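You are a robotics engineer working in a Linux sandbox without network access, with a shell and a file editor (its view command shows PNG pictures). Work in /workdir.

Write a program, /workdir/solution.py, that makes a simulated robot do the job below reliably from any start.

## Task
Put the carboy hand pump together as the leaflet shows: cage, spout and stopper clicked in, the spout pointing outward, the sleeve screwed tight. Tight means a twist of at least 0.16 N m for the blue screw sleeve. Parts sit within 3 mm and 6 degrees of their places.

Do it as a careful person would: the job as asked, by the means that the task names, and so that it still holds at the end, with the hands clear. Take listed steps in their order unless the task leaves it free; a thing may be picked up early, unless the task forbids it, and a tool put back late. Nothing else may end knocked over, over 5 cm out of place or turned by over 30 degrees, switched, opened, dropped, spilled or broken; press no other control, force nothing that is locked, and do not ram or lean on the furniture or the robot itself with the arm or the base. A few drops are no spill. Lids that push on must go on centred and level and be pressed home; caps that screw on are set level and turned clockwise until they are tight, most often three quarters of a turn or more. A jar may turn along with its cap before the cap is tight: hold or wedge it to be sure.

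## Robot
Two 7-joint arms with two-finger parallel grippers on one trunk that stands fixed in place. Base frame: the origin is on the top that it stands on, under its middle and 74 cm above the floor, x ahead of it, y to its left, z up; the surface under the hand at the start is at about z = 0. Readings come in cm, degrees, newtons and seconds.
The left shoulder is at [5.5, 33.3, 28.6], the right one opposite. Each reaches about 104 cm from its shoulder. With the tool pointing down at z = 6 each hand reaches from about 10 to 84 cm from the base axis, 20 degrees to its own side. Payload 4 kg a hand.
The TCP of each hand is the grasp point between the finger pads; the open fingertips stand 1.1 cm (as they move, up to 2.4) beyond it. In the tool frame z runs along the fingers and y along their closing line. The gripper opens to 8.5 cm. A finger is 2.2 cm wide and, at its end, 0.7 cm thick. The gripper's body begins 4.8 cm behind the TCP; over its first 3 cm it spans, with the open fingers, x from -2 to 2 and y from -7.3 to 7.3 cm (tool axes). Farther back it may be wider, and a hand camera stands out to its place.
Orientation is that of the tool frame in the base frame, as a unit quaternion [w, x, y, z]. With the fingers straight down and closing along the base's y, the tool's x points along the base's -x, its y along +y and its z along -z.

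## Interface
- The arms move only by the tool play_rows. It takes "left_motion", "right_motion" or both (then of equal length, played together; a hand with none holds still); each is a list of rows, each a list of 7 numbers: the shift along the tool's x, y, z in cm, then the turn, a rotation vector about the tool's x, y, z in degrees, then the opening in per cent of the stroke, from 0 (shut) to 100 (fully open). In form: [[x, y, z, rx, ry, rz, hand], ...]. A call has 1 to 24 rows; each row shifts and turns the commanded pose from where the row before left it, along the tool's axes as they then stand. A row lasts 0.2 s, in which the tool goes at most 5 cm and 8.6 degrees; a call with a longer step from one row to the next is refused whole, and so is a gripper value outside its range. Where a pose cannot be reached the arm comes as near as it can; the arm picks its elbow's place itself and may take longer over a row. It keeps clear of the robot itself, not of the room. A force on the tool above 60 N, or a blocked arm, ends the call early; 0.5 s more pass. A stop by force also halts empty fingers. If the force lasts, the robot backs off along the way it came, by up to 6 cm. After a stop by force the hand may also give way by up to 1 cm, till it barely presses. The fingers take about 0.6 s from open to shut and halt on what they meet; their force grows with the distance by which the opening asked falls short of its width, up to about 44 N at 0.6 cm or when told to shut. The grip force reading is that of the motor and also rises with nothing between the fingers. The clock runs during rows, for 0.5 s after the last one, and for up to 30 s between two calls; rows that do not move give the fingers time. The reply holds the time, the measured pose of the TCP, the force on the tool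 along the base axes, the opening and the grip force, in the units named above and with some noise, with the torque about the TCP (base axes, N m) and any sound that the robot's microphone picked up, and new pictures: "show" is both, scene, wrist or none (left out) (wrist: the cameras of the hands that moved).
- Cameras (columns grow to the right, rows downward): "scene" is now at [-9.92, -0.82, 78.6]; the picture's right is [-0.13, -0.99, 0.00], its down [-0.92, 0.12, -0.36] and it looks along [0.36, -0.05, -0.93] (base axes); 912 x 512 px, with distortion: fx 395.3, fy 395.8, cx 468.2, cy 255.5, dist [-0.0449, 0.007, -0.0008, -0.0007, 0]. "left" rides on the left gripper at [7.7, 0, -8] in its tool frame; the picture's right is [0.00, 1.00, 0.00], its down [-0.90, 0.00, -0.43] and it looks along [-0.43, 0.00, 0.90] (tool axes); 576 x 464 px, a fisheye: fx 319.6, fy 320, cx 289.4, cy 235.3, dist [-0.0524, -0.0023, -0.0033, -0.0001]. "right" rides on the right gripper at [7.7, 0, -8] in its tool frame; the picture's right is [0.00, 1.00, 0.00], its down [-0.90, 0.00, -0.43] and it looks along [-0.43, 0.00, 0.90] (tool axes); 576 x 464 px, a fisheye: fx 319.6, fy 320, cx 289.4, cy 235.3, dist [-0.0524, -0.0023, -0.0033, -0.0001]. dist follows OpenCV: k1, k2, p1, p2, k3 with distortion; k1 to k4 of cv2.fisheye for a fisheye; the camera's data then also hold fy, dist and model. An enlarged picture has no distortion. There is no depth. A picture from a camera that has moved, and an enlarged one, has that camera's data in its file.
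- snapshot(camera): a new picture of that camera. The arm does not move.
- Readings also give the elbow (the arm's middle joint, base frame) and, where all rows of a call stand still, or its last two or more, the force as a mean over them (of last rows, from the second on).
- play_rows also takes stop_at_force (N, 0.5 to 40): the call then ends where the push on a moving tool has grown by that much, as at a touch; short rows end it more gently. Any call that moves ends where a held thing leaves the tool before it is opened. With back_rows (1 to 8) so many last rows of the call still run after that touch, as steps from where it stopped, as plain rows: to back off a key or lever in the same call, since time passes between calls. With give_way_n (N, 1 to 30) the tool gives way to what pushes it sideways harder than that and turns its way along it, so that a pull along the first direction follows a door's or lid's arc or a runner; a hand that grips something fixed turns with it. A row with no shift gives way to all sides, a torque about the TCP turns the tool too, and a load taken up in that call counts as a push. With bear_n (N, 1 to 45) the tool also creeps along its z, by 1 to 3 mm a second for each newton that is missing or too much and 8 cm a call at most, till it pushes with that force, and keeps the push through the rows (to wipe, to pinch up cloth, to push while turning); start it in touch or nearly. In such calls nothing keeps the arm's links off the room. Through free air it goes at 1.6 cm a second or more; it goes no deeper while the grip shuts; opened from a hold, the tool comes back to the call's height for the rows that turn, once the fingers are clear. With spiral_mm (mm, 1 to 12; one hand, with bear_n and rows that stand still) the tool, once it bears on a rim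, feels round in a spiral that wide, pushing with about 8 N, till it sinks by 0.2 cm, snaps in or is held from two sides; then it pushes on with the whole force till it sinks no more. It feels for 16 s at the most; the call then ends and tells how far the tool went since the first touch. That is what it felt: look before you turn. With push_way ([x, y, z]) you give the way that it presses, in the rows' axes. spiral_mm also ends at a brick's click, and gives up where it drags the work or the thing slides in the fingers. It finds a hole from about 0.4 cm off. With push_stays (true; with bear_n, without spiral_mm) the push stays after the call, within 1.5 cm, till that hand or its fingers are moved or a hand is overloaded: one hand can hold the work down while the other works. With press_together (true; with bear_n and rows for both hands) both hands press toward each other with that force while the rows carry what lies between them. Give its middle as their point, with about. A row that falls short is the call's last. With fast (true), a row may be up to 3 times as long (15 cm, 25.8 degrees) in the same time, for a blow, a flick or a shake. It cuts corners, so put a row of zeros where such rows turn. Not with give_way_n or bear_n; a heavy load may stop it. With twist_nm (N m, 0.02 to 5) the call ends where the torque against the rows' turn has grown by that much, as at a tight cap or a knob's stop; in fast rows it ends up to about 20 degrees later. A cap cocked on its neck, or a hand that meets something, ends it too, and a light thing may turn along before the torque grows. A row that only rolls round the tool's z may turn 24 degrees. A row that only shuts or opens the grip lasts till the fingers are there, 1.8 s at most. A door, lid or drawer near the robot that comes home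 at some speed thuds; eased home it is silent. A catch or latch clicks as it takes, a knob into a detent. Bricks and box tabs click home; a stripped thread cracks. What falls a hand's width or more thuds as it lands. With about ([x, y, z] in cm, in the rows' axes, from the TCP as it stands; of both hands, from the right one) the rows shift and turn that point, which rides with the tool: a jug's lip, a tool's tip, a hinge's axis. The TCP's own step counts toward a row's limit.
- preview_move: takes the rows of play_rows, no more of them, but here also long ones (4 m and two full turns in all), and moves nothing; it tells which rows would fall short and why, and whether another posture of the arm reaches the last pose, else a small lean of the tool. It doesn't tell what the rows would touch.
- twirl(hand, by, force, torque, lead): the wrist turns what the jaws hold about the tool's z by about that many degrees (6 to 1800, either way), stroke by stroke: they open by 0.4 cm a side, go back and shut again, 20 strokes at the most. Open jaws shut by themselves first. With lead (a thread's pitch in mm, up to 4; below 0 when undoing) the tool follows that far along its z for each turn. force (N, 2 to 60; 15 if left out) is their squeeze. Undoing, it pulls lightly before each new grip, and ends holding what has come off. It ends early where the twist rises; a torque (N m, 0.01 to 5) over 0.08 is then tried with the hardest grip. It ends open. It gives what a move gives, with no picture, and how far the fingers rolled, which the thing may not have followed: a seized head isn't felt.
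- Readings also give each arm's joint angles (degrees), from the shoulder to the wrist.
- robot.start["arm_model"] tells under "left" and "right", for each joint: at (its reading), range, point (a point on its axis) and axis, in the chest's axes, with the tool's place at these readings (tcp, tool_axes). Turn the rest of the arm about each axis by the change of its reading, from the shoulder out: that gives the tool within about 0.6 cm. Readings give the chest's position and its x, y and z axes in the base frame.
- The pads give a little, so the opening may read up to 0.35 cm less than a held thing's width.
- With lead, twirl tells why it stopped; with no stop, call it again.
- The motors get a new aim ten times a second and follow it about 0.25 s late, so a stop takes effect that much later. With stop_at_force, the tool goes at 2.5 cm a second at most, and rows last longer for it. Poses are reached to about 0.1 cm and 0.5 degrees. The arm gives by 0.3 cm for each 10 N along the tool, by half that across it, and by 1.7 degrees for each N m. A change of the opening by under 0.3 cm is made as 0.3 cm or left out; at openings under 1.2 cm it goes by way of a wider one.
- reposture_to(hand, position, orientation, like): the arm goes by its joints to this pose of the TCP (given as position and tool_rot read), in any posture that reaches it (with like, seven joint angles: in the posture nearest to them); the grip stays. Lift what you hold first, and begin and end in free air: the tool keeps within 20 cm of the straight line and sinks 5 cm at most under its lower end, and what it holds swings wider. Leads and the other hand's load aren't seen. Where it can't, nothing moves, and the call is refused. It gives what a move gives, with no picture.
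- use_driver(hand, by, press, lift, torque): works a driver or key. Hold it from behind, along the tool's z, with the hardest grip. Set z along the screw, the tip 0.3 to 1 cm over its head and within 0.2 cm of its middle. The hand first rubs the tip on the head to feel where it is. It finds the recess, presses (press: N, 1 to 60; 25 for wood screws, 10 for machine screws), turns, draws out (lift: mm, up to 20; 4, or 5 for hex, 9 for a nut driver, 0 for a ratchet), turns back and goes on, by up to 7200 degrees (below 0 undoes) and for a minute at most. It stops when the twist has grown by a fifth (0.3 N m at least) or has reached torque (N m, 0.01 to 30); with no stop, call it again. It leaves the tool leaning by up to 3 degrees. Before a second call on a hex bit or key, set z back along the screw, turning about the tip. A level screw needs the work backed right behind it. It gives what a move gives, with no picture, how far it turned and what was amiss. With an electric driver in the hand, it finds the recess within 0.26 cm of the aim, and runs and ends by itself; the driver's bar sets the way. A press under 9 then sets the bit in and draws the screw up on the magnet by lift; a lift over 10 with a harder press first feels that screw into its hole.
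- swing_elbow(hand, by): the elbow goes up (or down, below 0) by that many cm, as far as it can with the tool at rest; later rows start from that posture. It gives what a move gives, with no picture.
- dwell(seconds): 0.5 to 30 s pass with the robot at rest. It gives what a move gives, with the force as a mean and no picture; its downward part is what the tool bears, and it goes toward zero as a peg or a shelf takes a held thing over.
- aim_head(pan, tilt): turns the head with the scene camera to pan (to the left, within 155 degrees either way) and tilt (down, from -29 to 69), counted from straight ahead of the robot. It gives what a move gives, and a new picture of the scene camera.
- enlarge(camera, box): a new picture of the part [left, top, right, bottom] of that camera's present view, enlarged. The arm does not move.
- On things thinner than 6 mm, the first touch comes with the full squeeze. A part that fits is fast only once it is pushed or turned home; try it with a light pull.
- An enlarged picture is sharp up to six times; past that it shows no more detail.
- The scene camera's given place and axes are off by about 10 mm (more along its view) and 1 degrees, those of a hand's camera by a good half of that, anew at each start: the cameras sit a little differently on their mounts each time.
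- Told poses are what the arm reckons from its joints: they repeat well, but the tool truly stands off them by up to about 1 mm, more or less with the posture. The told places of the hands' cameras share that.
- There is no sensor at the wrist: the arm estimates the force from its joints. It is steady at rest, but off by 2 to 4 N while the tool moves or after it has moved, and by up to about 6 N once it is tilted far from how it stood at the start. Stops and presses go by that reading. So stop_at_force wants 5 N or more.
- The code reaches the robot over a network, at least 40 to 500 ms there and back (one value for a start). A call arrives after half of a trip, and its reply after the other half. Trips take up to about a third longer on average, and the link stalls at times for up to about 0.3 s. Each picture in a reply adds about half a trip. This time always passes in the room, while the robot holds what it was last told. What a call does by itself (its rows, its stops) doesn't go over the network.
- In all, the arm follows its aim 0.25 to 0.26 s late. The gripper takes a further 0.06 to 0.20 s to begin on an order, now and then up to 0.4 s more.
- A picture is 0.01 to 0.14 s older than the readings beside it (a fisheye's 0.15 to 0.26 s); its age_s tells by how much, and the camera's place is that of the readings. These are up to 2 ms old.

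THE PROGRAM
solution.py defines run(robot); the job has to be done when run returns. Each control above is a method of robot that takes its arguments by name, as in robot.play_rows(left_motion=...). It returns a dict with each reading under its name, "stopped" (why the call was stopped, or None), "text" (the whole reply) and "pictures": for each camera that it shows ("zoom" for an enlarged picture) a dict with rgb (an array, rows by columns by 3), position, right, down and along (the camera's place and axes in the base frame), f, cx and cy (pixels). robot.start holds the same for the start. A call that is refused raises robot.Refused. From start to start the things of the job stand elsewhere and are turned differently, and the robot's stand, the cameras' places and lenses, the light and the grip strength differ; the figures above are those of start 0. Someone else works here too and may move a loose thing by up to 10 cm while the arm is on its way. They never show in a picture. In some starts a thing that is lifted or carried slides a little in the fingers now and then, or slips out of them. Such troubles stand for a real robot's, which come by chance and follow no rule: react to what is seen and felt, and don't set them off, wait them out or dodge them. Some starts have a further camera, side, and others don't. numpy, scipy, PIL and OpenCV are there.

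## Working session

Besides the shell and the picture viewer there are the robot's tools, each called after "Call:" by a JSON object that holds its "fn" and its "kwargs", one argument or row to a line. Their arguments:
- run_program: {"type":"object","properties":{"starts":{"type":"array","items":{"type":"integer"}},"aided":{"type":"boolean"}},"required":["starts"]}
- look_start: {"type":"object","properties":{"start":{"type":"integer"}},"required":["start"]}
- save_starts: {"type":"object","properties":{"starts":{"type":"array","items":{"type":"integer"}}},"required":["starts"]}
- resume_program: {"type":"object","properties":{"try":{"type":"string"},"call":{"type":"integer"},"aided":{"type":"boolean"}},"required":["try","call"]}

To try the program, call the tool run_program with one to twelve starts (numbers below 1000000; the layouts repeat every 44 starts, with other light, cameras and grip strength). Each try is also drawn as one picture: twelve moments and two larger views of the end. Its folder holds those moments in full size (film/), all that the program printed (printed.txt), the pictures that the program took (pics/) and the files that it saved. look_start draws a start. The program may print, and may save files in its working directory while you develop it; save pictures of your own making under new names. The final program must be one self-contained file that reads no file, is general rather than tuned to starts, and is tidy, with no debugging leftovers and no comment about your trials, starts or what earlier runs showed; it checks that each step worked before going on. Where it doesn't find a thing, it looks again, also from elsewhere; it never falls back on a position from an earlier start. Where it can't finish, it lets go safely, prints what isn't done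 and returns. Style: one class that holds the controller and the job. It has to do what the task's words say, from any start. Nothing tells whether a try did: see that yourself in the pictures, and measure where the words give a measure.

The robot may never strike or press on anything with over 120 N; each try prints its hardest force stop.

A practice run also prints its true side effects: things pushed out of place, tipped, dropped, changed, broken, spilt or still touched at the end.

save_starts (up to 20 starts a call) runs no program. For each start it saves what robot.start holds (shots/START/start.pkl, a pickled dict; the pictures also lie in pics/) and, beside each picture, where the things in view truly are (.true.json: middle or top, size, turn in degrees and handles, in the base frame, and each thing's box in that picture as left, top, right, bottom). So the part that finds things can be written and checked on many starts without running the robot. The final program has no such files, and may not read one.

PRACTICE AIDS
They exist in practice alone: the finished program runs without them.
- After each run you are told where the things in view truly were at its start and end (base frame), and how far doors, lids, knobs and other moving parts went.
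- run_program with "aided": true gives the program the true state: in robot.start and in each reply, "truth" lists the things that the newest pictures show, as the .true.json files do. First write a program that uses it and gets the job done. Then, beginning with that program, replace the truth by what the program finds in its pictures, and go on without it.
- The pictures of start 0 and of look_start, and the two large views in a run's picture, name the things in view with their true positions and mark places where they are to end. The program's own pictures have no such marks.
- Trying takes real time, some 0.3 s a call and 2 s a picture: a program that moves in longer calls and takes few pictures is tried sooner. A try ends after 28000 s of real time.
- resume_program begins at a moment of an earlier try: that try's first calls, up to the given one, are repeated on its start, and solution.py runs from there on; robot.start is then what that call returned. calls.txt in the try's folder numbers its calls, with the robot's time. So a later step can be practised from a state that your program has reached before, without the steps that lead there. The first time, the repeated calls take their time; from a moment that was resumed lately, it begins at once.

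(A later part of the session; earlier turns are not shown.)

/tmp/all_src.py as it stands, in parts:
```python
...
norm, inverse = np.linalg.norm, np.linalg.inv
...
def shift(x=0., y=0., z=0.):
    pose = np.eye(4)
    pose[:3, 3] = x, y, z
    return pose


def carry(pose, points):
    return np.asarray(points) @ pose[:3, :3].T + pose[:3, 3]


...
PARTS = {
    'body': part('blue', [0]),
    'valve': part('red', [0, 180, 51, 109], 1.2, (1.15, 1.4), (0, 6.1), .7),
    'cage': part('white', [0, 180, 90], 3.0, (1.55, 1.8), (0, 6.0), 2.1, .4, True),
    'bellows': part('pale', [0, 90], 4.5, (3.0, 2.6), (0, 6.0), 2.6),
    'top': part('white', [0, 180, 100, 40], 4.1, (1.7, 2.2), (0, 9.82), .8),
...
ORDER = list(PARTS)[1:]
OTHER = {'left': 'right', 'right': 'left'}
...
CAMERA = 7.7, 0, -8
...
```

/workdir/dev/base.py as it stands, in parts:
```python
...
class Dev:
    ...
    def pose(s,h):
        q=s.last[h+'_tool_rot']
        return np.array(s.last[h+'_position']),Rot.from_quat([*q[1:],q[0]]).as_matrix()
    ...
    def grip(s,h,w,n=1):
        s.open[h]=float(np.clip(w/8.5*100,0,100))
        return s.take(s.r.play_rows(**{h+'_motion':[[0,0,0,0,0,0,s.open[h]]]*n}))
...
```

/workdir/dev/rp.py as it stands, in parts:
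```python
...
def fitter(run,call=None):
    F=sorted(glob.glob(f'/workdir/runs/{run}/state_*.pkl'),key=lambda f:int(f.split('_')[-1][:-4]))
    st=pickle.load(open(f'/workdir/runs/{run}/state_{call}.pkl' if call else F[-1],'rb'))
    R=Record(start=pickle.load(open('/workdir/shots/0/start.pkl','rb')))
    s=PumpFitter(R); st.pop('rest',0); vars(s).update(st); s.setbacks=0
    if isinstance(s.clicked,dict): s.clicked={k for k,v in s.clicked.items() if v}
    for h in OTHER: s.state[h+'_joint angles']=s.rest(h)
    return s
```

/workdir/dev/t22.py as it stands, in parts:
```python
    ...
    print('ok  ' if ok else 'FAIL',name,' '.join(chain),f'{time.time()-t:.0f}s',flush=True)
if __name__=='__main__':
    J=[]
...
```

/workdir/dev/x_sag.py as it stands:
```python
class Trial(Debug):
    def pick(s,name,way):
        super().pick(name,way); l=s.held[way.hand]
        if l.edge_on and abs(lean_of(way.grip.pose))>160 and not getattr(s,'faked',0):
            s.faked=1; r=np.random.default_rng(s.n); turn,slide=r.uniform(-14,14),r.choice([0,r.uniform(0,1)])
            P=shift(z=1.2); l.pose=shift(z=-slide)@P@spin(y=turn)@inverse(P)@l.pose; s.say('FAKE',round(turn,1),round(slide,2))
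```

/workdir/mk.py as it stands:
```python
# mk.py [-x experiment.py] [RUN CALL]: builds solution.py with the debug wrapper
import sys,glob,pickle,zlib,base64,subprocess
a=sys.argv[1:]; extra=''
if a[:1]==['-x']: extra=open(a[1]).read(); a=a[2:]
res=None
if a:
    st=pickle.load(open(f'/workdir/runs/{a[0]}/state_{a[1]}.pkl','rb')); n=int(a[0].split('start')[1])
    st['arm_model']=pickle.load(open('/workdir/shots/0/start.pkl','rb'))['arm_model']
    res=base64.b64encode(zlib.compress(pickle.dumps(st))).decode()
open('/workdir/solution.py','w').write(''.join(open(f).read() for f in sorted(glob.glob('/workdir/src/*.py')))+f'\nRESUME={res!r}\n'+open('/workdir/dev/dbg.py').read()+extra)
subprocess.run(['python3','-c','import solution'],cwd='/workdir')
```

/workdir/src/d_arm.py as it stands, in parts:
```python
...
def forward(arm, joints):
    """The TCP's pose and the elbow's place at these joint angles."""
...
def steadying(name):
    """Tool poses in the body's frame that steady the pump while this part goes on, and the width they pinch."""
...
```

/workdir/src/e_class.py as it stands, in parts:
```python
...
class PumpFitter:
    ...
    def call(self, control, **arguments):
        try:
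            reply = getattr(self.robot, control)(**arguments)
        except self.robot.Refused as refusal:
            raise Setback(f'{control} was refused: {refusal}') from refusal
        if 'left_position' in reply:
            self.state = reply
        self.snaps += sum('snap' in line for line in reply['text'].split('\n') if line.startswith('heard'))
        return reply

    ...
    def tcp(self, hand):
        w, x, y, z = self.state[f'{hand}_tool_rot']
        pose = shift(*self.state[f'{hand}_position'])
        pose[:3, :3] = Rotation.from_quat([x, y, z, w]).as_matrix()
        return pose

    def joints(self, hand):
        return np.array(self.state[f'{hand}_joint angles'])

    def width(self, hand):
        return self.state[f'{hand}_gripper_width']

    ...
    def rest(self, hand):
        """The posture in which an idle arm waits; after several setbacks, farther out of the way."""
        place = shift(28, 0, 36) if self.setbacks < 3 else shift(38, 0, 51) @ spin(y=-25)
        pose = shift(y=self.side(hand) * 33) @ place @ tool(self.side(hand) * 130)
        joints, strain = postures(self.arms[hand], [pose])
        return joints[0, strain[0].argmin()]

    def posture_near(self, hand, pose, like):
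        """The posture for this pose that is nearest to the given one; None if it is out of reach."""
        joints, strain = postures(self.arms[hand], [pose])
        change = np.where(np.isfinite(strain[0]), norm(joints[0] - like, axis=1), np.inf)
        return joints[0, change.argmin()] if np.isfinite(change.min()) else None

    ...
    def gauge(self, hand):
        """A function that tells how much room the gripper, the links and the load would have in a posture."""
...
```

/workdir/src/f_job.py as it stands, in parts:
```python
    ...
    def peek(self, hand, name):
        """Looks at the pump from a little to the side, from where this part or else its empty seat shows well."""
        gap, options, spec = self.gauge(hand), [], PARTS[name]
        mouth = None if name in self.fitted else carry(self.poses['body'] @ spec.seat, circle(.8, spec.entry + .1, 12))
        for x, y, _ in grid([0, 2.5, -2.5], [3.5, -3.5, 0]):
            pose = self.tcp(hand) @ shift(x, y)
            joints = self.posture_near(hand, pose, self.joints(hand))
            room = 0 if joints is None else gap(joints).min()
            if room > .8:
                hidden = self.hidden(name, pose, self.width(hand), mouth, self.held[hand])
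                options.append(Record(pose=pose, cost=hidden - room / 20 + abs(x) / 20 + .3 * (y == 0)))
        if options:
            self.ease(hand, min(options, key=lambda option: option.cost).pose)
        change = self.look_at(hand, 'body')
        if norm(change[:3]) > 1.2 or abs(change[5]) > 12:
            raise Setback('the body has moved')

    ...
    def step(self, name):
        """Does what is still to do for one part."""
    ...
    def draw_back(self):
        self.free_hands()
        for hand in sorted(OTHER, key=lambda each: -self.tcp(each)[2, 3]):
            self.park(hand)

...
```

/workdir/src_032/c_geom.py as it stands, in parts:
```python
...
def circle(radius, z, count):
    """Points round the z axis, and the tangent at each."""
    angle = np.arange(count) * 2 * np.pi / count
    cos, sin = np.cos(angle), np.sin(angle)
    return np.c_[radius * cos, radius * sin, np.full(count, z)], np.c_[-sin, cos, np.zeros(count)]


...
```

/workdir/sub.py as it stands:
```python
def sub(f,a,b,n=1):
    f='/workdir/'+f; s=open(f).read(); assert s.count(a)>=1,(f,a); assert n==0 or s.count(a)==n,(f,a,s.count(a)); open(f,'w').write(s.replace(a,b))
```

Call:
{"fn": "run_program", "kwargs": {
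  "starts": [28,34,39,7,30,35,38,33],
  "aided": true
}}

```text
start 28: the program ran to its end; ended at 871 s after 430 calls; force stops 0; side effects: none; picture: runs/033_start28/film.png
truly, at the start (base frame, cm): hand pump body middle [51.2, -4.5, 3.7], turned -175.0 degrees; red mushroom valve middle [28.5, -5.7, 1.4], turned 76.0 degrees; pale blue bellows middle [20.9, -2.8, 2.7], turned -105.0 degrees; white push top middle [70.2, -8.8, 2.3], turned 134.0 degrees; white valve cage middle [22.7, 5.1, 1.7], turned 47.0 degrees; blue screw sleeve middle [66.3, 4.8, 3.1], turned 64.0 degrees; white spout middle [76.5, 0.1, 4.6], turned 89.0 degrees; red vent stopper middle [72.0, -2.4, 1.2], turned -158.0 degrees; hand pump leaflet middle [44.0, 24.8, 13.3], turned -2.0 degrees; valve parts tray middle [25.8, -3.8, 0.7], turned -10.0 degrees; spout parts tray middle [71.7, -1.0, 2.5], turned -1.0 degrees
truly, at the end (base frame, cm): hand pump body middle [51.2, -4.5, 3.7], turned -175.0 degrees; red mushroom valve middle [46.0, 2.0, 1.0], turned 1.0 degrees; pale blue bellows middle [20.9, -2.8, 2.7], turned -105.0 degrees; white push top middle [70.2, -8.8, 2.3], turned 134.0 degrees; white valve cage middle [22.7, 5.1, 1.7], turned 47.0 degrees; blue screw sleeve middle [66.3, 4.8, 3.1], turned 64.0 degrees; white spout middle [76.5, 0.1, 4.6], turned 89.0 degrees; red vent stopper middle [72.0, -2.4, 1.2], turned -158.0 degrees; hand pump leaflet middle [44.0, 24.8, 13.3], turned -2.0 degrees
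truly, parts that move: carboy pump slides from 0 (shut) to 30 (open) mm: -0 at the start, -0 to -0 on the way, -0 at the end
[99] valve: XA must be a 2-dimensional array.
[133] valve: XA must be a 2-dimensional array.
[214] valve: XA must be a 2-dimensional array.
[242] valve: XA must be a 2-dimensional array.
[277] valve: XA must be a 2-dimensional array.
[345] valve: XA must be a 2-dimensional array.
[379] valve: XA must be a 2-dimensional array.
[413] valve: XA must be a 2-dimensional array.
[430] Not done: valve, cage, bellows, top, sleeve, spout, stopper.

start 34: the program ran to its end; ended at 855 s after 419 calls; force stops 0; side effects: none; picture: runs/033_start34/film.png
truly, at the start (base frame, cm): hand pump body middle [28.0, -5.0, 3.7], turned -46.0 degrees; red mushroom valve middle [29.3, 22.3, 1.4], turned 169.0 degrees; pale blue bellows middle [29.7, 16.3, 2.7], turned -30.0 degrees; white push top middle [21.9, -24.6, 2.3], turned 106.0 degrees; white valve cage middle [22.0, 17.3, 1.7], turned 100.0 degrees; blue screw sleeve middle [30.9, -25.2, 3.1], turned -92.0 degrees; white spout middle [25.3, -33.6, 4.6], turned -2.0 degrees; red vent stopper middle [32.4, -31.0, 1.2], turned 144.0 degrees; hand pump leaflet middle [54.9, -14.7, 13.3], turned -83.0 degrees; valve parts tray middle [27.3, 18.2, 0.7], turned -101.0 degrees; spout parts tray middle [24.3, -28.7, 2.5], turned -92.0 degrees
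truly, at the end (base frame, cm): hand pump body middle [28.0, -5.0, 3.7], turned -46.0 degrees; red mushroom valve middle [20.0, -7.9, 1.0], turned 130.0 degrees; pale blue bellows middle [29.7, 16.3, 2.7], turned -30.0 degrees; white push top middle [21.9, -24.6, 2.3], turned 106.0 degrees; white valve cage middle [22.0, 17.3, 1.7], turned 100.0 degrees; blue screw sleeve middle [30.9, -25.2, 3.1], turned -92.0 degrees; white spout middle [25.3, -33.6, 4.6], turned -2.0 degrees; red vent stopper middle [32.4, -31.0, 1.2], turned 144.0 degrees; spout parts tray middle [24.3, -28.7, 2.5], turned -92.0 degrees; valve parts tray middle [27.3, 18.2, 0.7], turned -101.0 degrees; hand pump leaflet middle [54.9, -14.7, 13.3], turned -83.0 degrees
[99] valve: XA must be a 2-dimensional array.
[125] valve: XA must be a 2-dimensional array.
[198] valve: XA must be a 2-dimensional array.
[231] valve: XA must be a 2-dimensional array.
[267] valve: XA must be a 2-dimensional array.
[337] valve: XA must be a 2-dimensional array.
[370] valve: XA must be a 2-dimensional array.
[403] valve: XA must be a 2-dimensional array.
[419] Not done: valve, cage, bellows, top, sleeve, spout, stopper.

start 39: the program ran to its end; ended at 984 s after 456 calls; force stops 0; side effects: none; picture: runs/033_start39/film.png
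truly, at the start (base frame, cm): hand pump body middle [48.7, 8.1, 3.7], turned 180.0 degrees; red mushroom valve middle [64.4, 11.8, 1.4], turned 32.0 degrees; pale blue bellows middle [71.3, 7.8, 2.7], turned 120.0 degrees; white push top middle [28.2, 12.0, 2.3], turned 172.0 degrees; white valve cage middle [67.9, 0.2, 1.7], turned -140.0 degrees; blue screw sleeve middle [26.5, 1.6, 3.1], turned -23.0 degrees; white spout middle [18.5, 5.5, 4.6], turned -98.0 degrees; red vent stopper middle [23.5, 13.6, 1.2], turned -142.0 degrees; hand pump leaflet middle [54.9, -20.1, 13.3], turned -176.0 degrees; spout parts tray middle [23.4, 6.1, 2.5], turned 172.0 degrees; valve parts tray middle [70.9, 10.7, 0.7], turned -157.0 degrees
truly, at the end (base frame, cm): hand pump body middle [48.7, 8.1, 3.7], turned 180.0 degrees; red mushroom valve middle [46.1, 16.1, 1.0], turned -144.0 degrees; pale blue bellows middle [71.3, 7.8, 2.7], turned 120.0 degrees; white push top middle [28.2, 12.0, 2.3], turned 172.0 degrees; white valve cage middle [67.9, 0.2, 1.7], turned -140.0 degrees; blue screw sleeve middle [26.5, 1.6, 3.1], turned -23.0 degrees; white spout middle [18.5, 5.5, 4.6], turned -98.0 degrees; red vent stopper middle [23.5, 13.6, 1.2], turned -142.0 degrees; hand pump leaflet middle [54.9, -20.1, 13.3], turned -176.0 degrees; spout parts tray middle [23.4, 6.1, 2.5], turned 172.0 degrees
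truly, parts that move: carboy pump slides from 0 (shut) to 30 (open) mm: -0 at the start, -0 to -0 on the way, -0 at the end
[200] valve: XA must be a 2-dimensional array.
[228] valve: XA must be a 2-dimensional array.
[284] valve: XA must be a 2-dimensional array.
[315] valve: XA must be a 2-dimensional array.
[348] valve: XA must be a 2-dimensional array.
[351] valve: the right arm was stopped: stopped (right hand): the held thing left the tool; the commanded pose is now the measured one
[405] valve: XA must be a 2-dimensional array.
[439] valve: XA must be a 2-dimensional array.
[456] Not done: valve, cage, bellows, top, sleeve, spout, stopper.

start 7: the program ran to its end; ended at 943 s after 486 calls; force stops 0; side effects: none; picture: runs/033_start7/film.png
truly, at the start (base frame, cm): hand pump body middle [46.4, -4.2, 3.7], turned -56.0 degrees; red mushroom valve middle [26.7, -8.3, 1.4], turned 160.0 degrees; pale blue bellows middle [29.0, -2.3, 2.7], turned -5.0 degrees; white push top middle [66.2, -2.7, 2.3], turned -91.0 degrees; white valve cage middle [21.9, 8.1, 1.7], turned -37.0 degrees; blue screw sleeve middle [64.3, 7.6, 3.1], turned 144.0 degrees; white spout middle [73.8, -0.8, 4.6], turned 83.0 degrees; red vent stopper middle [71.4, -7.1, 1.2], turned -77.0 degrees; hand pump leaflet middle [44.9, 23.6, 13.3], turned 0.0 degrees; valve parts tray middle [27.0, -0.6, 0.7], turned -4.0 degrees; spout parts tray middle [68.9, -1.5, 2.5], turned -6.0 degrees
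truly, at the end (base frame, cm): hand pump body middle [46.2, -4.1, 3.7], turned -60.0 degrees; red mushroom valve middle [50.0, 4.0, 1.0], turned 152.0 degrees; pale blue bellows middle [29.0, -2.3, 2.7], turned -5.0 degrees; white push top middle [66.2, -2.7, 2.3], turned -91.0 degrees; white valve cage middle [21.9, 8.1, 1.7], turned -37.0 degrees; blue screw sleeve middle [64.3, 7.6, 3.1], turned 144.0 degrees; white spout middle [73.8, -0.8, 4.6], turned 83.0 degrees; red vent stopper middle [71.4, -7.1, 1.2], turned -77.0 degrees; hand pump leaflet middle [44.9, 23.6, 13.3], turned 0.0 degrees
truly, parts that move: carboy pump slides from 0 (shut) to 30 (open) mm: -0 at the start, -0 to -0 on the way, -0 at the end
[110] valve: XA must be a 2-dimensional array.
[145] valve: XA must be a 2-dimensional array.
[233] valve: XA must be a 2-dimensional array.
[262] valve: XA must be a 2-dimensional array.
[290] valve: XA must be a 2-dimensional array.
[367] valve: the fingers missed the valve
[435] valve: XA must be a 2-dimensional array.
[469] valve: XA must be a 2-dimensional array.
[486] Not done: valve, cage, bellows, top, sleeve, spout, stopper.

start 30: the program ran to its end; ended at 686 s after 386 calls; force stops 0; side effects: none; picture: runs/033_start30/film.png
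truly, at the start (base frame, cm): hand pump body middle [20.7, -2.8, 3.7], turned -48.0 degrees; red mushroom valve middle [18.8, 15.0, 1.4], turned 32.0 degrees; pale blue bellows middle [27.2, 18.9, 2.7], turned -50.0 degrees; white push top middle [17.5, -18.7, 2.3], turned -57.0 degrees; white valve cage middle [26.8, 26.8, 1.7], turned -144.0 degrees; blue screw sleeve middle [32.0, -22.6, 3.1], turned -96.0 degrees; white spout middle [26.5, -28.1, 4.6], turned 0.0 degrees; red vent stopper middle [16.8, -25.2, 1.2], turned 113.0 degrees; hand pump leaflet middle [50.0, -2.7, 13.3], turned -87.0 degrees; valve parts tray middle [24.6, 21.4, 0.7], turned -86.0 degrees; carboy pump middle [88.0, 31.0, 26.7], slid to -0.0 (shut 0.0, open 3.0); spout parts tray middle [25.3, -23.3, 2.5], turned -90.0 degrees
truly, at the end (base frame, cm): hand pump body middle [20.7, -2.8, 3.7], turned -48.0 degrees; red mushroom valve middle [26.0, 4.0, 1.0], turned 106.0 degrees; pale blue bellows middle [27.2, 18.9, 2.7], turned -50.0 degrees; white push top middle [17.5, -18.7, 2.3], turned -57.0 degrees; white valve cage middle [26.8, 26.8, 1.7], turned -144.0 degrees; blue screw sleeve middle [32.0, -22.6, 3.1], turned -96.0 degrees; white spout middle [26.5, -28.1, 4.6], turned 0.0 degrees; red vent stopper middle [16.8, -25.2, 1.2], turned 113.0 degrees; spout parts tray middle [25.3, -23.3, 2.5], turned -90.0 degrees; valve parts tray middle [24.6, 21.4, 0.7], turned -86.0 degrees
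truly, parts that move: carboy pump slides from 0 (shut) to 30 (open) mm: -0 at the start, -0 to -0 on the way, -0 at the end
[94] valve: XA must be a 2-dimensional array.
[119] valve: XA must be a 2-dimensional array.
[179] valve: XA must be a 2-dimensional array.
[208] valve: XA must be a 2-dimensional array.
[244] valve: XA must be a 2-dimensional array.
[309] valve: XA must be a 2-dimensional array.
[336] valve: XA must be a 2-dimensional array.
[370] valve: XA must be a 2-dimensional array.
[386] Not done: valve, cage, bellows, top, sleeve, spout, stopper.

start 35: the program ran to its end; ended at 872 s after 410 calls; force stops 0; side effects: none; picture: runs/033_start35/film.png
truly, at the start (base frame, cm): hand pump body middle [28.5, 7.2, 3.7], turned 61.0 degrees; red mushroom valve middle [22.1, 20.8, 1.4], turned 88.0 degrees; pale blue bellows middle [30.2, 28.9, 2.7], turned -90.0 degrees; white push top middle [22.3, -13.2, 2.3], turned -72.0 degrees; white valve cage middle [21.0, 31.6, 1.7], turned 86.0 degrees; blue screw sleeve middle [34.4, -17.1, 3.1], turned -95.0 degrees; white spout middle [28.5, -25.2, 4.6], turned -5.0 degrees; red vent stopper middle [23.5, -21.1, 1.2], turned 84.0 degrees; hand pump leaflet middle [54.5, 0.9, 13.3], turned -86.0 degrees; valve parts tray middle [29.0, 26.8, 0.7], turned -89.0 degrees; spout parts tray middle [27.6, -20.3, 2.5], turned -95.0 degrees
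truly, at the end (base frame, cm): hand pump body middle [28.5, 7.2, 3.7], turned 61.0 degrees; red mushroom valve middle [20.1, 4.1, 1.0], turned -1.0 degrees; pale blue bellows middle [30.2, 28.9, 2.7], turned -90.0 degrees; white push top middle [22.3, -13.2, 2.3], turned -72.0 degrees; white valve cage middle [21.0, 31.6, 1.7], turned 86.0 degrees; blue screw sleeve middle [34.4, -17.1, 3.1], turned -95.0 degrees; white spout middle [28.5, -25.2, 4.6], turned -5.0 degrees; red vent stopper middle [23.5, -21.1, 1.2], turned 84.0 degrees; valve parts tray middle [29.0, 26.8, 0.7], turned -89.0 degrees; spout parts tray middle [27.6, -20.3, 2.5], turned -95.0 degrees
[108] valve: XA must be a 2-dimensional array.
[139] valve: XA must be a 2-dimensional array.
[207] valve: XA must be a 2-dimensional array.
[236] valve: XA must be a 2-dimensional array.
[264] valve: XA must be a 2-dimensional array.
[332] valve: XA must be a 2-dimensional array.
[366] valve: XA must be a 2-dimensional array.
[393] valve: XA must be a 2-dimensional array.
[410] Not done: valve, cage, bellows, top, sleeve, spout, stopper.

start 38: the program ran to its end; ended at 698 s after 386 calls; force stops 0; side effects: none; picture: runs/033_start38/film.png
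truly, at the start (base frame, cm): hand pump body middle [24.5, -8.3, 3.7], turned -134.0 degrees; red mushroom valve middle [28.9, 18.2, 1.4], turned 17.0 degrees; pale blue bellows middle [24.3, 10.0, 2.7], turned -98.0 degrees; white push top middle [23.3, -26.8, 2.3], turned 133.0 degrees; white valve cage middle [32.8, 14.2, 1.7], turned 29.0 degrees; blue screw sleeve middle [34.5, -28.0, 3.1], turned -90.0 degrees; white spout middle [29.1, -36.6, 4.6], turned 0.0 degrees; red vent stopper middle [21.4, -33.3, 1.2], turned 47.0 degrees; hand pump leaflet middle [53.7, -12.4, 13.3], turned -85.0 degrees; valve parts tray middle [27.0, 14.0, 0.7], turned -103.0 degrees; spout parts tray middle [28.0, -31.8, 2.5], turned -90.0 degrees
truly, at the end (base frame, cm): hand pump body middle [24.5, -8.3, 3.7], turned -134.0 degrees; red mushroom valve middle [22.0, -0.2, 1.0], turned 140.0 degrees; pale blue bellows middle [24.3, 10.0, 2.7], turned -98.0 degrees; white push top middle [23.3, -26.8, 2.3], turned 133.0 degrees; white valve cage middle [32.8, 14.2, 1.7], turned 29.0 degrees; blue screw sleeve middle [34.5, -28.0, 3.1], turned -90.0 degrees; white spout middle [29.1, -36.6, 4.6], turned 0.0 degrees; red vent stopper middle [21.4, -33.3, 1.2], turned 47.0 degrees; spout parts tray middle [28.0, -31.8, 2.5], turned -90.0 degrees; valve parts tray middle [27.0, 14.0, 0.7], turned -103.0 degrees; hand pump leaflet middle [53.7, -12.4, 13.3], turned -85.0 degrees
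[92] valve: XA must be a 2-dimensional array.
[125] valve: XA must be a 2-dimensional array.
[184] valve: XA must be a 2-dimensional array.
[218] valve: XA must be a 2-dimensional array.
[250] valve: XA must be a 2-dimensional array.
[308] valve: XA must be a 2-dimensional array.
[335] valve: XA must be a 2-dimensional array.
[369] valve: XA must be a 2-dimensional array.
[386] Not done: valve, cage, bellows, top, sleeve, spout, stopper.

start 33: the program ran to its end; ended at 918 s after 430 calls; force stops 0; side effects: none; picture: runs/033_start33/film.png
truly, at the start (base frame, cm): hand pump body middle [25.6, 2.4, 3.7], turned 158.0 degrees; red mushroom valve middle [37.8, 29.5, 1.4], turned -45.0 degrees; pale blue bellows middle [27.4, 23.5, 2.7], turned -102.0 degrees; white push top middle [21.3, -13.2, 2.3], turned -1.0 degrees; white valve cage middle [31.2, 29.2, 1.7], turned -137.0 degrees; blue screw sleeve middle [37.8, -17.8, 3.1], turned 33.0 degrees; white spout middle [28.9, -23.6, 4.6], turned -14.0 degrees; red vent stopper middle [35.8, -27.8, 1.2], turned -63.0 degrees; hand pump leaflet middle [55.1, 2.3, 13.3], turned -93.0 degrees; spout parts tray middle [28.9, -18.6, 2.5], turned -104.0 degrees; valve parts tray middle [29.9, 23.1, 0.7], turned -94.0 degrees
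truly, at the end (base frame, cm): hand pump body middle [31.9, 0.2, 3.7], turned 158.0 degrees; red mushroom valve middle [36.1, 8.0, 1.0], turned -134.0 degrees; pale blue bellows middle [27.4, 23.5, 2.7], turned -102.0 degrees; white push top middle [21.3, -13.2, 2.3], turned -1.0 degrees; white valve cage middle [31.2, 29.2, 1.7], turned -137.0 degrees; blue screw sleeve middle [37.8, -17.8, 3.1], turned 33.0 degrees; white spout middle [28.9, -23.6, 4.6], turned -14.0 degrees; red vent stopper middle [35.8, -27.8, 1.2], turned -63.0 degrees; valve parts tray middle [29.9, 23.1, 0.7], turned -94.0 degrees; spout parts tray middle [28.9, -18.6, 2.5], turned -104.0 degrees
[109] valve: XA must be a 2-dimensional array.
[148] valve: XA must be a 2-dimensional array.
[216] valve: XA must be a 2-dimensional array.
[250] valve: XA must be a 2-dimensional array.
[285] valve: XA must be a 2-dimensional array.
[353] valve: XA must be a 2-dimensional array.
[382] valve: XA must be a 2-dimensional array.
[413] valve: XA must be a 2-dimensional array.
[430] Not done: valve, cage, bellows, top, sleeve, spout, stopper.
```

```bash
cd /workdir && sed -n '/^def circle/,/^def contours/p' src/c_geom.py && cat > e1.py <<'EOF'
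from sub import sub
sub('src/f_job.py', '''        gap, options, spec = self.gauge(hand), [], PARTS[name]
        mouth = None if name in self.fitted else carry(self.poses['body'] @ spec.seat, circle(.8, spec.entry + .1, 12))
''', '''        gap, options, seat = self.gauge(hand), [], self.poses['body'] @ PARTS[name].seat
        mouth = None if name in self.fitted else carry(seat, circle(.8, PARTS[name].entry + .1, 12)[0])
''')
EOF
python3 e1.py; cd dev; cat > smoke.py <<'EOF'
"""Runs the job's logic against an ideal stand-in (no pictures)."""
from rp import *
import rp,time
class Ideal(PumpFitter):
    def put(s,hand,pose,like=None):
        j=s.posture_near(hand,pose,s.joints(hand)) if like is None else like
        if j is not None: s.state[hand+'_joint angles']=np.array(j)
        x,y,z,w=Rotation.from_matrix(pose[:3,:3]).as_quat(); s.state[hand+'_position']=pose[:3,3].copy(); s.state[hand+'_tool_rot']=[w,x,y,z]
    def hop(s,hand,joints,pose=None,splits=2): s.put(hand,forward(s.arms[hand],joints)[0] if pose is None else pose,joints)
    def glide(s,hand,target,step=2.,**o):
        s.put(hand,target); return 'touch' if step<.2 else None
    def play(s,hand,steps,**o):
        if o.get('bear_n',0)>20: s.snaps+=1
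    def set_jaws(s,hand,opening): s.opening[hand]=opening; s.state[hand+'_gripper_width']=opening or s.expect
    def pick(s,name,way): s.expect=way.grip.width; super().pick(name,way)
    def steady(s,hand,name,stance): s.expect=steadying(name)[1]; super().steady(hand,name,stance); s.expect=0
    def close_on_pump(s,hand): s.expect=6; super().close_on_pump(hand)
    def wind_up(s,hand): return True
    def run_sleeve(s): super().run_sleeve(); return True
    def look_at(s,hand,name,unsure=False): return np.zeros(6)
    def zoom(s,hand,points,margin): return Record(eye=s.tcp(hand)@shift(*CAMERA),tcp=s.tcp(hand))
    def peek(s,hand,name):
        T=s.tcp(hand); t=time.time(); super().peek(hand,name); print('  peek',name,(inverse(T)@s.tcp(hand))[:2,3],round(time.time()-t,1),end=';')
    def see_from_side(s,hand):
        r=super().see_from_side(hand)
        if s.held[hand].edge_on: print('  side',carry(inverse(s.tcp(hand)@s.held[hand].pose)@s.tcp(OTHER[hand]),CAMERA),end=';')
        return r
rp.fit_edges=lambda view,solids,pose,*a,**k: Record(pose=pose,quality=.9,score=5.)
rp.colour_share=lambda *a:.8
def ideal(run,first):
    n=[l for l in open(f'/workdir/runs/{run}/log.txt') if 'STEP '+first in l]
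    s=fitter(run,int(n[0][1:].split(']')[0])); s.__class__=Ideal; s.expect=0
    for h in OTHER: s.hop(h,s.rest(h))
    def fe(view,solids,pose,*a,**k):
        true=[s.tcp(h)@l.pose for h,l in s.held.items() if l]
        return Record(pose=true[0] if true else pose,quality=.9,score=5.)
    rp.fit_edges=fe
    return s
if __name__=='__main__':
    for run in sys.argv[2:]:
        s=ideal(run,sys.argv[1])
        for name in ORDER[ORDER.index(sys.argv[1]):]:
            t=time.time(); s.step(name); print(run,name,round(time.time()-t),'s',flush=True)
        s.draw_back()
EOF
timeout 550 python3 smoke.py valve 032_start39 032_start28 2>&1 | tail -30
```

```text
def circle(radius, z, count):
    """Points round the z axis, and the tangent at each."""
    angle = np.arange(count) * 2 * np.pi / count
    cos, sin = np.cos(angle), np.sin(angle)
    return np.c_[radius * cos, radius * sin, np.full(count, z)], np.c_[-sin, cos, np.zeros(count)]


def skin(solids, spacing=.5):
    """Points all over the outside of the solids."""
    points = []
    for solid in solids:
        for low, high in zip(solid.outline, solid.outline[1:]):
            for radius, z in np.linspace(low, high, int(norm(high - low) / spacing) + 2):
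                points.append(carry(solid.pose, circle(radius, z, 4 * int(radius * 1.6 / spacing + 1))[0]))
    return np.vstack(points)


def contours(solids, eye, spacing):
  File "/tmp/all_src.py", line 780, in call
    reply = getattr(self.robot, control)(**arguments)
            ~~~~~~~^^^^^^^^^^^^^^^^^^^^^
AttributeError: 'types.SimpleNamespace' object has no attribute 'snapshot'

During handling of the above exception, another exception occurred:

Traceback (most recent call last):
  File "/workdir/dev/smoke.py", line 43, in <module>
    t=time.time(); s.step(name); print(run,name,round(time.time()-t),'s',flush=True)
                   ~~~~~~^^^^^^
  File "/tmp/all_src.py", line 1928, in step
    self.find_missing(['body', name])
    ~~~~~~~~~~~~~~~~~^^^^^^^^^^^^^^^^
  File "/tmp/all_src.py", line 1922, in find_missing
    self.survey([name for name in PARTS if name not in known])
    ~~~~~~~~~~~^^^^^^^^^^^^^^^^^^^^^^^^^^^^^^^^^^^^^^^^^^^^^^^
  File "/tmp/all_src.py", line 1306, in survey
    views.append(self.go_and_look(hand, 34, self.side(hand) * 19))
                 ~~~~~~~~~~~~~~~~^^^^^^^^^^^^^^^^^^^^^^^^^^^^^^^^
  File "/tmp/all_src.py", line 1298, in go_and_look
    return self.snapshot(hand)
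           ~~~~~~~~~~~~~^^^^^^
  File "/tmp/all_src.py", line 1074, in snapshot
    view = self.lens[hand] = self.view(hand, self.call('snapshot', camera=hand)['pictures'][hand])
                                             ~~~~~~~~~^^^^^^^^^^^^^^^^^^^^^^^^^
  File "/tmp/all_src.py", line 781, in call
    except self.robot.Refused as refusal:
           ^^^^^^^^^^^^^^^^^^
AttributeError: 'types.SimpleNamespace' object has no attribute 'Refused'
```

```bash
cd /workdir && W=170 ./lg 033_start39 338 356 xxx;  W=170 ./lg 033_start7 345 372 xxx
```

```text
[340] see#133 r valve 1 [45.92 15.99 0.1] yaw 0 lean 0 q 0.88 share 0.92 sc 13.7 err [0.02 -0.01 0.1] tilt 0/0
[345] held#134 valve w 1.2 (([0.01, -0. , -0.02, -0. , 0.01, -0.]), 'q 0.90', 'err [-0. -0.09 0.07] tilt 0/1')
[345] route right [48.9 8.09 13.66] [44 38 0 88 0 39 2] 3 0.1s
[348] see#135 r body 1 [49.11 8.1 0.03] yaw -180 lean 0 q 0.71 share 0.51 sc 33.3 err [-0. -0. 0.03 0.1]
[348] see#135 r body 24 [49.11 8.1 0.02] yaw -180 lean 0 q 0.71 share 0.51 sc 33.1 err [-0. -0. 0.02 0.09]
[348] PRINT valve: XA must be a 2-dimensional .
[348] 1715, in insert
[348] SETBACK
[350] route right [45.89 15.91 8.86] [46 48 0 77 -15 45 54] 2 0.0s
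[350] route right [45.89 15.91 8.86] [46 48 0 77 -15 45 54] 2 0.0s
[351] reposture_to {'hand': 'right', 'position': [45.97759439981986, 15.82561259953358, 8.85585883588239], 'orientation': [-0.0907040303587295, 0.7009420545857097, 0.7010
[351] PRINT valve: the right arm was stopped: stopped (right hand): the held thing left the tool; the commanded pose is now the measured one
[351] SETBACK
[345] route right [53.6 -8.1 36.26] [18 34 -22 52 12 96 145] 2 0.1s
[348] leaflet (([45. , 13.5]), 90) trays [(([26.5, -0.5]), 86), (([69. , -1.5]), 84)] [([44.9, 23.6], 0.0), ([27.0, -0.6], -4.0), ([68.9, -1.5], -6.0)]
[349] see#158 r valve 50 [53.88 -0.02 -0.] yaw 0 lean 0 q 0.82 share 0.81 sc 10.3 err [-0.12 -0.02 -0.] tilt 0/0
[349] route right [55.21 -0.7 10.9] [27 54 0 59 -13 75 -52] 2 0.1s
[354] see#159 r valve 1 [54.01 -0.08 0.06] yaw -0 lean 0 q 0.95 share 0.93 sc 12.6 err [0.01 -0.08 0.06] tilt 0/0
[354] see#159 r valve 50 [54.01 -0.08 0.06] yaw -0 lean 0 q 0.95 share 0.92 sc 12.7 err [0.01 -0.08 0.06] tilt 0/0
[354] PLAN valve 34 ('left', 'cost 0.5 pitch 0', ([-0. , 0. , 3.8]), None, None) 0.3s
[354] PICK valve left open 2.5 pitch 0 lean 0
[354] route right [37.99 -32.87 50.99] [0 -15 0 87 0 83 50] 2 0.1s
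[359] route left [53.94 -0.18 7.86] [35 49 0 74 0 57 -5] 2 0.1s
[364] see#160 l valve 1 [53.93 0.05 0.16] yaw -0 lean 0 q 0.94 share 0.91 sc 12.9 err [-0.07 0.05 0.16] tilt 0/0
[367] PRINT valve: the fingers missed the valve
[367] SETBACK
```

```bash
cd /workdir && W=170 ./lg 033_start7 367 425 'route' | head -8; grep -B6 -A8 "missed" runs/032_start35/log.txt runs/032_start38/log.txt | grep -v route | sed 's/runs.032_start...log.txt.//; s/array//g; s/  */ /g' | cut -c1-150; cd dev; (timeout 550 python3 smoke.py bellows 032_start39 032_start28 2>&1 | tail -30)
```

```text
[367] PRINT valve: the fingers missed the valve
[367] SETBACK
[373] STEP valve
[380] leaflet (([44.5, 14.5]), 84) trays [(([27. , -0.5]), 86), (([69., -2.]), 82)] [([44.9, 23.6], 0.0), ([27.0, -0.6], -4.0), ([68.9, -1.5], -6.0)]
[381] see#163 r valve 50 [54.91 -9.34 1.21] yaw -90 lean 109 q 0.81 share 0.59 sc 8.2 err [-0.09 0.11 -0.02] tilt 109/111
[388] see#164 r valve 1 [54.98 -9.43 1.17] yaw -91 lean 109 q 0.75 share 0.52 sc 9.5 err [0. 0.02 -0.06] tilt 109/111
[388] see#164 r valve 50 [54.98 -9.42 1.18] yaw -91 lean 109 q 0.75 share 0.52 sc 9.5 err [0. 0.03 -0.05] tilt 109/111
[388] unseen#164 valve
[92] STEP valve
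[92] PLAN valve 32 ('left', 'cost 0.9 pitch 15', ([-0.14, 0. , 3.85]), None, None) 0.3s
[92] PICK valve left open 2.5 pitch 15 lean 15
[99] see#45 l valve 1 [22.17 20.78 0.54] yaw -0 lean 0 q 0.95 share 0.94 sc 12.4 
[102] PRINT valve: the fingers missed the valve
[102] SETBACK
[108] STEP valve
[115] leaflet (([44.5, 0.5]), 3) trays [(([29., 27.]), 0), (([ 27.5, -20.5]), 176)] []
[116] see#48 l valve 50 [27. 20.2 1.61] yaw -8 lean 109 q 0.78 share 0.70 sc 7.4 
[117] see#49 l valve 50 [ 66.37 -61.84 0.5 ] yaw 51 lean 41 q 0.50 share 0.19 sc 2.2 
--
[183] SEAT#61 bellows [-0.08 0.04 -0.03 0.65 -0.61 0. ] q 0.71 share 0.87 None
[183] STEP top
[183] PLAN top 64 ('right', 'cost 1.0 pitch 15', ([-0.09, 0. , 3.97]), None, None) 0.0s
[183] PICK top right open 5.4 pitch 15 lean 15
[188] see#62 r top 1 [ 23.31 -26.95 0.46] yaw -0 lean 0 q 0.92 share 0.81 sc 22.2 
[191] PRINT top: the fingers missed the top
[191] SETBACK
[197] STEP top
[204] leaflet (([ 44., -13.]), 3) trays [(([ 28., -32.]), 0), (([27., 14.]), 168)] []
[206] see#66 r top 50 [ 29.25 -33.67 0.44] yaw -0 lean 0 q 0.82 share 0.80 sc 17.4 
[207] see#67 r top 50 [ 29.27 -33.65 0.46] yaw -0 lean 0 q 0.77 share 0.81 sc 16.2 
[208] see#68 r top 50 [ 29.26 -33.67 0.45] yaw -0 lean 0 q 0.76 share 0.83 sc 14.4 
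  peek bellows [-2.5  3.5] 0.0;  peek bellows [0.  3.5] 0.0;032_start39 bellows 1 s
  peek top [0.  3.5] 0.0;  peek top [0.  3.5] 0.0;032_start39 top 2 s
  peek sleeve [-2.5  3.5] 0.0;  peek sleeve [0. 0.] 0.0;  peek sleeve [0.  3.5] 0.0;032_start39 sleeve 4 s
  side [  3.19 -20.86  12.79];  peek spout [ 0.  -3.5] 0.0;  peek spout [0. 0.] 0.0;032_start39 spout 4 s
  peek stopper [-2.5 -3.5] 0.0;  peek stopper [-2.5 -3.5] 0.0;032_start39 stopper 43 s
  peek bellows [ 0.  -3.5] 0.0;  peek bellows [0.  3.5] 0.0;032_start28 bellows 1 s
  peek top [-2.5 -3.5] 0.0;  peek top [-2.5 -3.5] 0.0;032_start28 top 1 s
  peek sleeve [-2.5 -3.5] 0.0;  peek sleeve [0. 0.] 0.0;  peek sleeve [0.  3.5] 0.0;032_start28 sleeve 6 s
  side [10.32 19.61 12.79];  peek spout [ 0.  -3.5] 0.1;  peek spout [ 0.  -3.5] 0.1;032_start28 spout 17 s
  peek stopper [0.  3.5] 0.0;  peek stopper [0.  3.5] 0.0;032_start28 stopper 114 s
```

```bash
cd /workdir && rm -rf runs/033_*/pics runs/027_*/pics runs/028_*/pics; df -h . | tail -1; python3 mk.py -x dev/x_sag.py
```

```text
/dev/vda        252G  6.1G   76G   8% /
```

Call:
{"fn": "run_program", "kwargs": {
  "starts": [28,34,39,7,30,35],
  "aided": true
}}

```text
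start 28: the program ran to its end; ended at 1539 s after 728 calls; force stops 0; side effects: none; picture: runs/034_start28/film.png
truly, at the start (base frame, cm): hand pump body middle [51.2, -4.5, 3.7], turned -175.0 degrees; red mushroom valve middle [28.5, -5.7, 1.4], turned 76.0 degrees; pale blue bellows middle [20.9, -2.8, 2.7], turned -105.0 degrees; white push top middle [70.2, -8.8, 2.3], turned 134.0 degrees; white valve cage middle [22.7, 5.1, 1.7], turned 47.0 degrees; blue screw sleeve middle [66.3, 4.8, 3.1], turned 64.0 degrees; white spout middle [76.5, 0.1, 4.6], turned 89.0 degrees; red vent stopper middle [72.0, -2.4, 1.2], turned -158.0 degrees; hand pump leaflet middle [44.0, 24.8, 13.3], turned -2.0 degrees; valve parts tray middle [25.8, -3.8, 0.7], turned -10.0 degrees; spout parts tray middle [71.7, -1.0, 2.5], turned -1.0 degrees
truly, at the end (base frame, cm): hand pump body middle [52.1, -5.2, 3.7], turned -48.0 degrees; pale blue bellows middle [51.9, -4.9, 8.3], turned -123.0 degrees; white push top middle [51.9, -4.8, 11.7], turned -76.0 degrees; white valve cage middle [51.9, -4.9, 7.3], turned 12.0 degrees; blue screw sleeve middle [51.9, -4.9, 8.7], turned 105.0 degrees; white spout middle [57.5, -11.3, 8.5], turned -50.0 degrees; red vent stopper middle [48.6, -1.2, 5.8], turned 144.0 degrees; hand pump leaflet middle [44.0, 24.8, 13.3], turned -2.0 degrees
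truly, parts that move: carboy pump slides from 0 (shut) to 30 (open) mm: -0 at the start, -0 to -0 on the way, -0 at the end
[386] spout: the spout is not where it was
[494] spout: the spout is not in its seat
[728] The pump is put together.

start 34: the program ran to its end; ended at 1209 s after 591 calls; force stops 0; side effects: none; picture: runs/034_start34/film.png
truly, at the start (base frame, cm): hand pump body middle [28.0, -5.0, 3.7], turned -46.0 degrees; red mushroom valve middle [29.3, 22.3, 1.4], turned 169.0 degrees; pale blue bellows middle [29.7, 16.3, 2.7], turned -30.0 degrees; white push top middle [21.9, -24.6, 2.3], turned 106.0 degrees; white valve cage middle [22.0, 17.3, 1.7], turned 100.0 degrees; blue screw sleeve middle [30.9, -25.2, 3.1], turned -92.0 degrees; white spout middle [25.3, -33.6, 4.6], turned -2.0 degrees; red vent stopper middle [32.4, -31.0, 1.2], turned 144.0 degrees; hand pump leaflet middle [54.9, -14.7, 13.3], turned -83.0 degrees; valve parts tray middle [27.3, 18.2, 0.7], turned -101.0 degrees; spout parts tray middle [24.3, -28.7, 2.5], turned -92.0 degrees
truly, at the end (base frame, cm): hand pump body middle [27.7, -3.5, 3.7], turned 92.0 degrees; red mushroom valve middle [27.7, -3.9, 7.1], turned 27.0 degrees; pale blue bellows middle [27.7, -3.9, 8.3], turned 71.0 degrees; white push top middle [27.6, -3.9, 11.7], turned -133.0 degrees; white valve cage middle [27.7, -3.9, 7.3], turned 116.0 degrees; blue screw sleeve middle [27.7, -3.9, 8.7], turned -177.0 degrees; white spout middle [27.6, 4.7, 8.5], turned 89.0 degrees; red vent stopper middle [27.8, -8.8, 5.8], turned -115.0 degrees; spout parts tray middle [24.3, -28.7, 2.5], turned -92.0 degrees; valve parts tray middle [27.3, 18.2, 0.7], turned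 -101.0 degrees; hand pump leaflet middle [54.9, -14.7, 13.3], turned -83.0 degrees
[489] stopper: the stopper has moved
[591] The pump is put together.

start 39: the program ran to its end; ended at 1309 s after 619 calls; force stops 0; side effects: none; picture: runs/034_start39/film.png
truly, at the start (base frame, cm): hand pump body middle [48.7, 8.1, 3.7], turned 180.0 degrees; red mushroom valve middle [64.4, 11.8, 1.4], turned 32.0 degrees; pale blue bellows middle [71.3, 7.8, 2.7], turned 120.0 degrees; white push top middle [28.2, 12.0, 2.3], turned 172.0 degrees; white valve cage middle [67.9, 0.2, 1.7], turned -140.0 degrees; blue screw sleeve middle [26.5, 1.6, 3.1], turned -23.0 degrees; white spout middle [18.5, 5.5, 4.6], turned -98.0 degrees; red vent stopper middle [23.5, 13.6, 1.2], turned -142.0 degrees; hand pump leaflet middle [54.9, -20.1, 13.3], turned -176.0 degrees; spout parts tray middle [23.4, 6.1, 2.5], turned 172.0 degrees; valve parts tray middle [70.9, 10.7, 0.7], turned -157.0 degrees
truly, at the end (base frame, cm): hand pump body middle [49.2, 8.0, 3.7], turned -123.0 degrees; red mushroom valve middle [49.4, 8.3, 7.1], turned -136.0 degrees; pale blue bellows middle [49.4, 8.3, 8.3], turned 42.0 degrees; white push top middle [49.4, 8.3, 11.7], turned 35.0 degrees; white valve cage middle [49.4, 8.3, 7.3], turned -55.0 degrees; blue screw sleeve middle [49.4, 8.3, 8.7], turned -26.0 degrees; white spout middle [44.8, 1.1, 8.5], turned -122.0 degrees; red vent stopper middle [52.1, 12.4, 5.8], turned 82.0 degrees; hand pump leaflet middle [54.9, -20.1, 13.3], turned -176.0 degrees; spout parts tray middle [23.4, 6.1, 2.5], turned 172.0 degrees
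[199] cage: the cage is not where it was
[619] The pump is put together.

start 7: the program ran to its end; ended at 1043 s after 536 calls; force stops 0; side effects: none; picture: runs/034_start7/film.png
truly, at the start (base frame, cm): hand pump body middle [46.4, -4.2, 3.7], turned -56.0 degrees; red mushroom valve middle [26.7, -8.3, 1.4], turned 160.0 degrees; pale blue bellows middle [29.0, -2.3, 2.7], turned -5.0 degrees; white push top middle [66.2, -2.7, 2.3], turned -91.0 degrees; white valve cage middle [21.9, 8.1, 1.7], turned -37.0 degrees; blue screw sleeve middle [64.3, 7.6, 3.1], turned 144.0 degrees; white spout middle [73.8, -0.8, 4.6], turned 83.0 degrees; red vent stopper middle [71.4, -7.1, 1.2], turned -77.0 degrees; hand pump leaflet middle [44.9, 23.6, 13.3], turned 0.0 degrees; valve parts tray middle [27.0, -0.6, 0.7], turned -4.0 degrees; spout parts tray middle [68.9, -1.5, 2.5], turned -6.0 degrees
truly, at the end (base frame, cm): hand pump body middle [46.6, -5.7, 3.7], turned -45.0 degrees; red mushroom valve middle [46.3, -5.4, 7.1], turned -8.0 degrees; pale blue bellows middle [46.3, -5.5, 8.3], turned -35.0 degrees; white push top middle [46.3, -5.4, 11.7], turned -148.0 degrees; white valve cage middle [46.3, -5.4, 7.3], turned -172.0 degrees; blue screw sleeve middle [46.3, -5.4, 8.7], turned 99.0 degrees; white spout middle [52.3, -11.5, 8.5], turned -46.0 degrees; red vent stopper middle [42.9, -2.0, 5.8], turned 79.0 degrees; hand pump leaflet middle [44.9, 23.6, 13.3], turned 0.0 degrees
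truly, parts that move: carboy pump slides from 0 (shut) to 30 (open) mm: -0 at the start, -0 to -0 on the way, -0 at the end
[536] The pump is put together.

start 30: the program ran to its end; ended at 1023 s after 545 calls; force stops 0; side effects: none; picture: runs/034_start30/film.png
truly, at the start (base frame, cm): hand pump body middle [20.7, -2.8, 3.7], turned -48.0 degrees; red mushroom valve middle [18.8, 15.0, 1.4], turned 32.0 degrees; pale blue bellows middle [27.2, 18.9, 2.7], turned -50.0 degrees; white push top middle [17.5, -18.7, 2.3], turned -57.0 degrees; white valve cage middle [26.8, 26.8, 1.7], turned -144.0 degrees; blue screw sleeve middle [32.0, -22.6, 3.1], turned -96.0 degrees; white spout middle [26.5, -28.1, 4.6], turned 0.0 degrees; red vent stopper middle [16.8, -25.2, 1.2], turned 113.0 degrees; hand pump leaflet middle [50.0, -2.7, 13.3], turned -87.0 degrees; valve parts tray middle [24.6, 21.4, 0.7], turned -86.0 degrees; carboy pump middle [88.0, 31.0, 26.7], slid to -0.0 (shut 0.0, open 3.0); spout parts tray middle [25.3, -23.3, 2.5], turned -90.0 degrees
truly, at the end (base frame, cm): hand pump body middle [21.4, -2.9, 3.7], turned 28.0 degrees; red mushroom valve middle [21.1, -3.1, 7.1], turned -162.0 degrees; pale blue bellows middle [21.1, -3.0, 8.3], turned -124.0 degrees; white push top middle [21.1, -3.0, 11.7], turned -10.0 degrees; white valve cage middle [21.1, -3.1, 7.3], turned -57.0 degrees; blue screw sleeve middle [21.1, -3.1, 8.7], turned 37.0 degrees; white spout middle [28.7, 0.9, 8.5], turned 27.0 degrees; red vent stopper middle [16.8, -5.4, 5.8], turned -103.0 degrees; spout parts tray middle [25.3, -23.3, 2.5], turned -90.0 degrees; valve parts tray middle [24.6, 21.4, 0.7], turned -86.0 degrees
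truly, parts that move: carboy pump slides from 0 (shut) to 30 (open) mm: -0 at the start, -0 to -0 on the way, -0 at the end
[545] The pump is put together.

start 35: the program ran to its end; ended at 1106 s after 534 calls; force stops 0; side effects: none; picture: runs/034_start35/film.png
truly, at the start (base frame, cm): hand pump body middle [28.5, 7.2, 3.7], turned 61.0 degrees; red mushroom valve middle [22.1, 20.8, 1.4], turned 88.0 degrees; pale blue bellows middle [30.2, 28.9, 2.7], turned -90.0 degrees; white push top middle [22.3, -13.2, 2.3], turned -72.0 degrees; white valve cage middle [21.0, 31.6, 1.7], turned 86.0 degrees; blue screw sleeve middle [34.4, -17.1, 3.1], turned -95.0 degrees; white spout middle [28.5, -25.2, 4.6], turned -5.0 degrees; red vent stopper middle [23.5, -21.1, 1.2], turned 84.0 degrees; hand pump leaflet middle [54.5, 0.9, 13.3], turned -86.0 degrees; valve parts tray middle [29.0, 26.8, 0.7], turned -89.0 degrees; spout parts tray middle [27.6, -20.3, 2.5], turned -95.0 degrees
truly, at the end (base frame, cm): hand pump body middle [29.9, 6.7, 3.7], turned -86.0 degrees; red mushroom valve middle [29.8, 7.1, 7.1], turned -75.0 degrees; pale blue bellows middle [29.9, 7.0, 8.3], turned 95.0 degrees; white push top middle [29.8, 7.1, 11.7], turned 128.0 degrees; white valve cage middle [29.8, 7.1, 7.3], turned -75.0 degrees; blue screw sleeve middle [29.8, 7.1, 8.7], turned 119.0 degrees; white spout middle [30.5, -1.5, 8.5], turned -85.0 degrees; red vent stopper middle [29.5, 12.0, 5.8], turned 51.0 degrees; valve parts tray middle [29.0, 26.8, 0.7], turned -89.0 degrees; spout parts tray middle [27.6, -20.3, 2.5], turned -95.0 degrees
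[534] The pump is put together.
```

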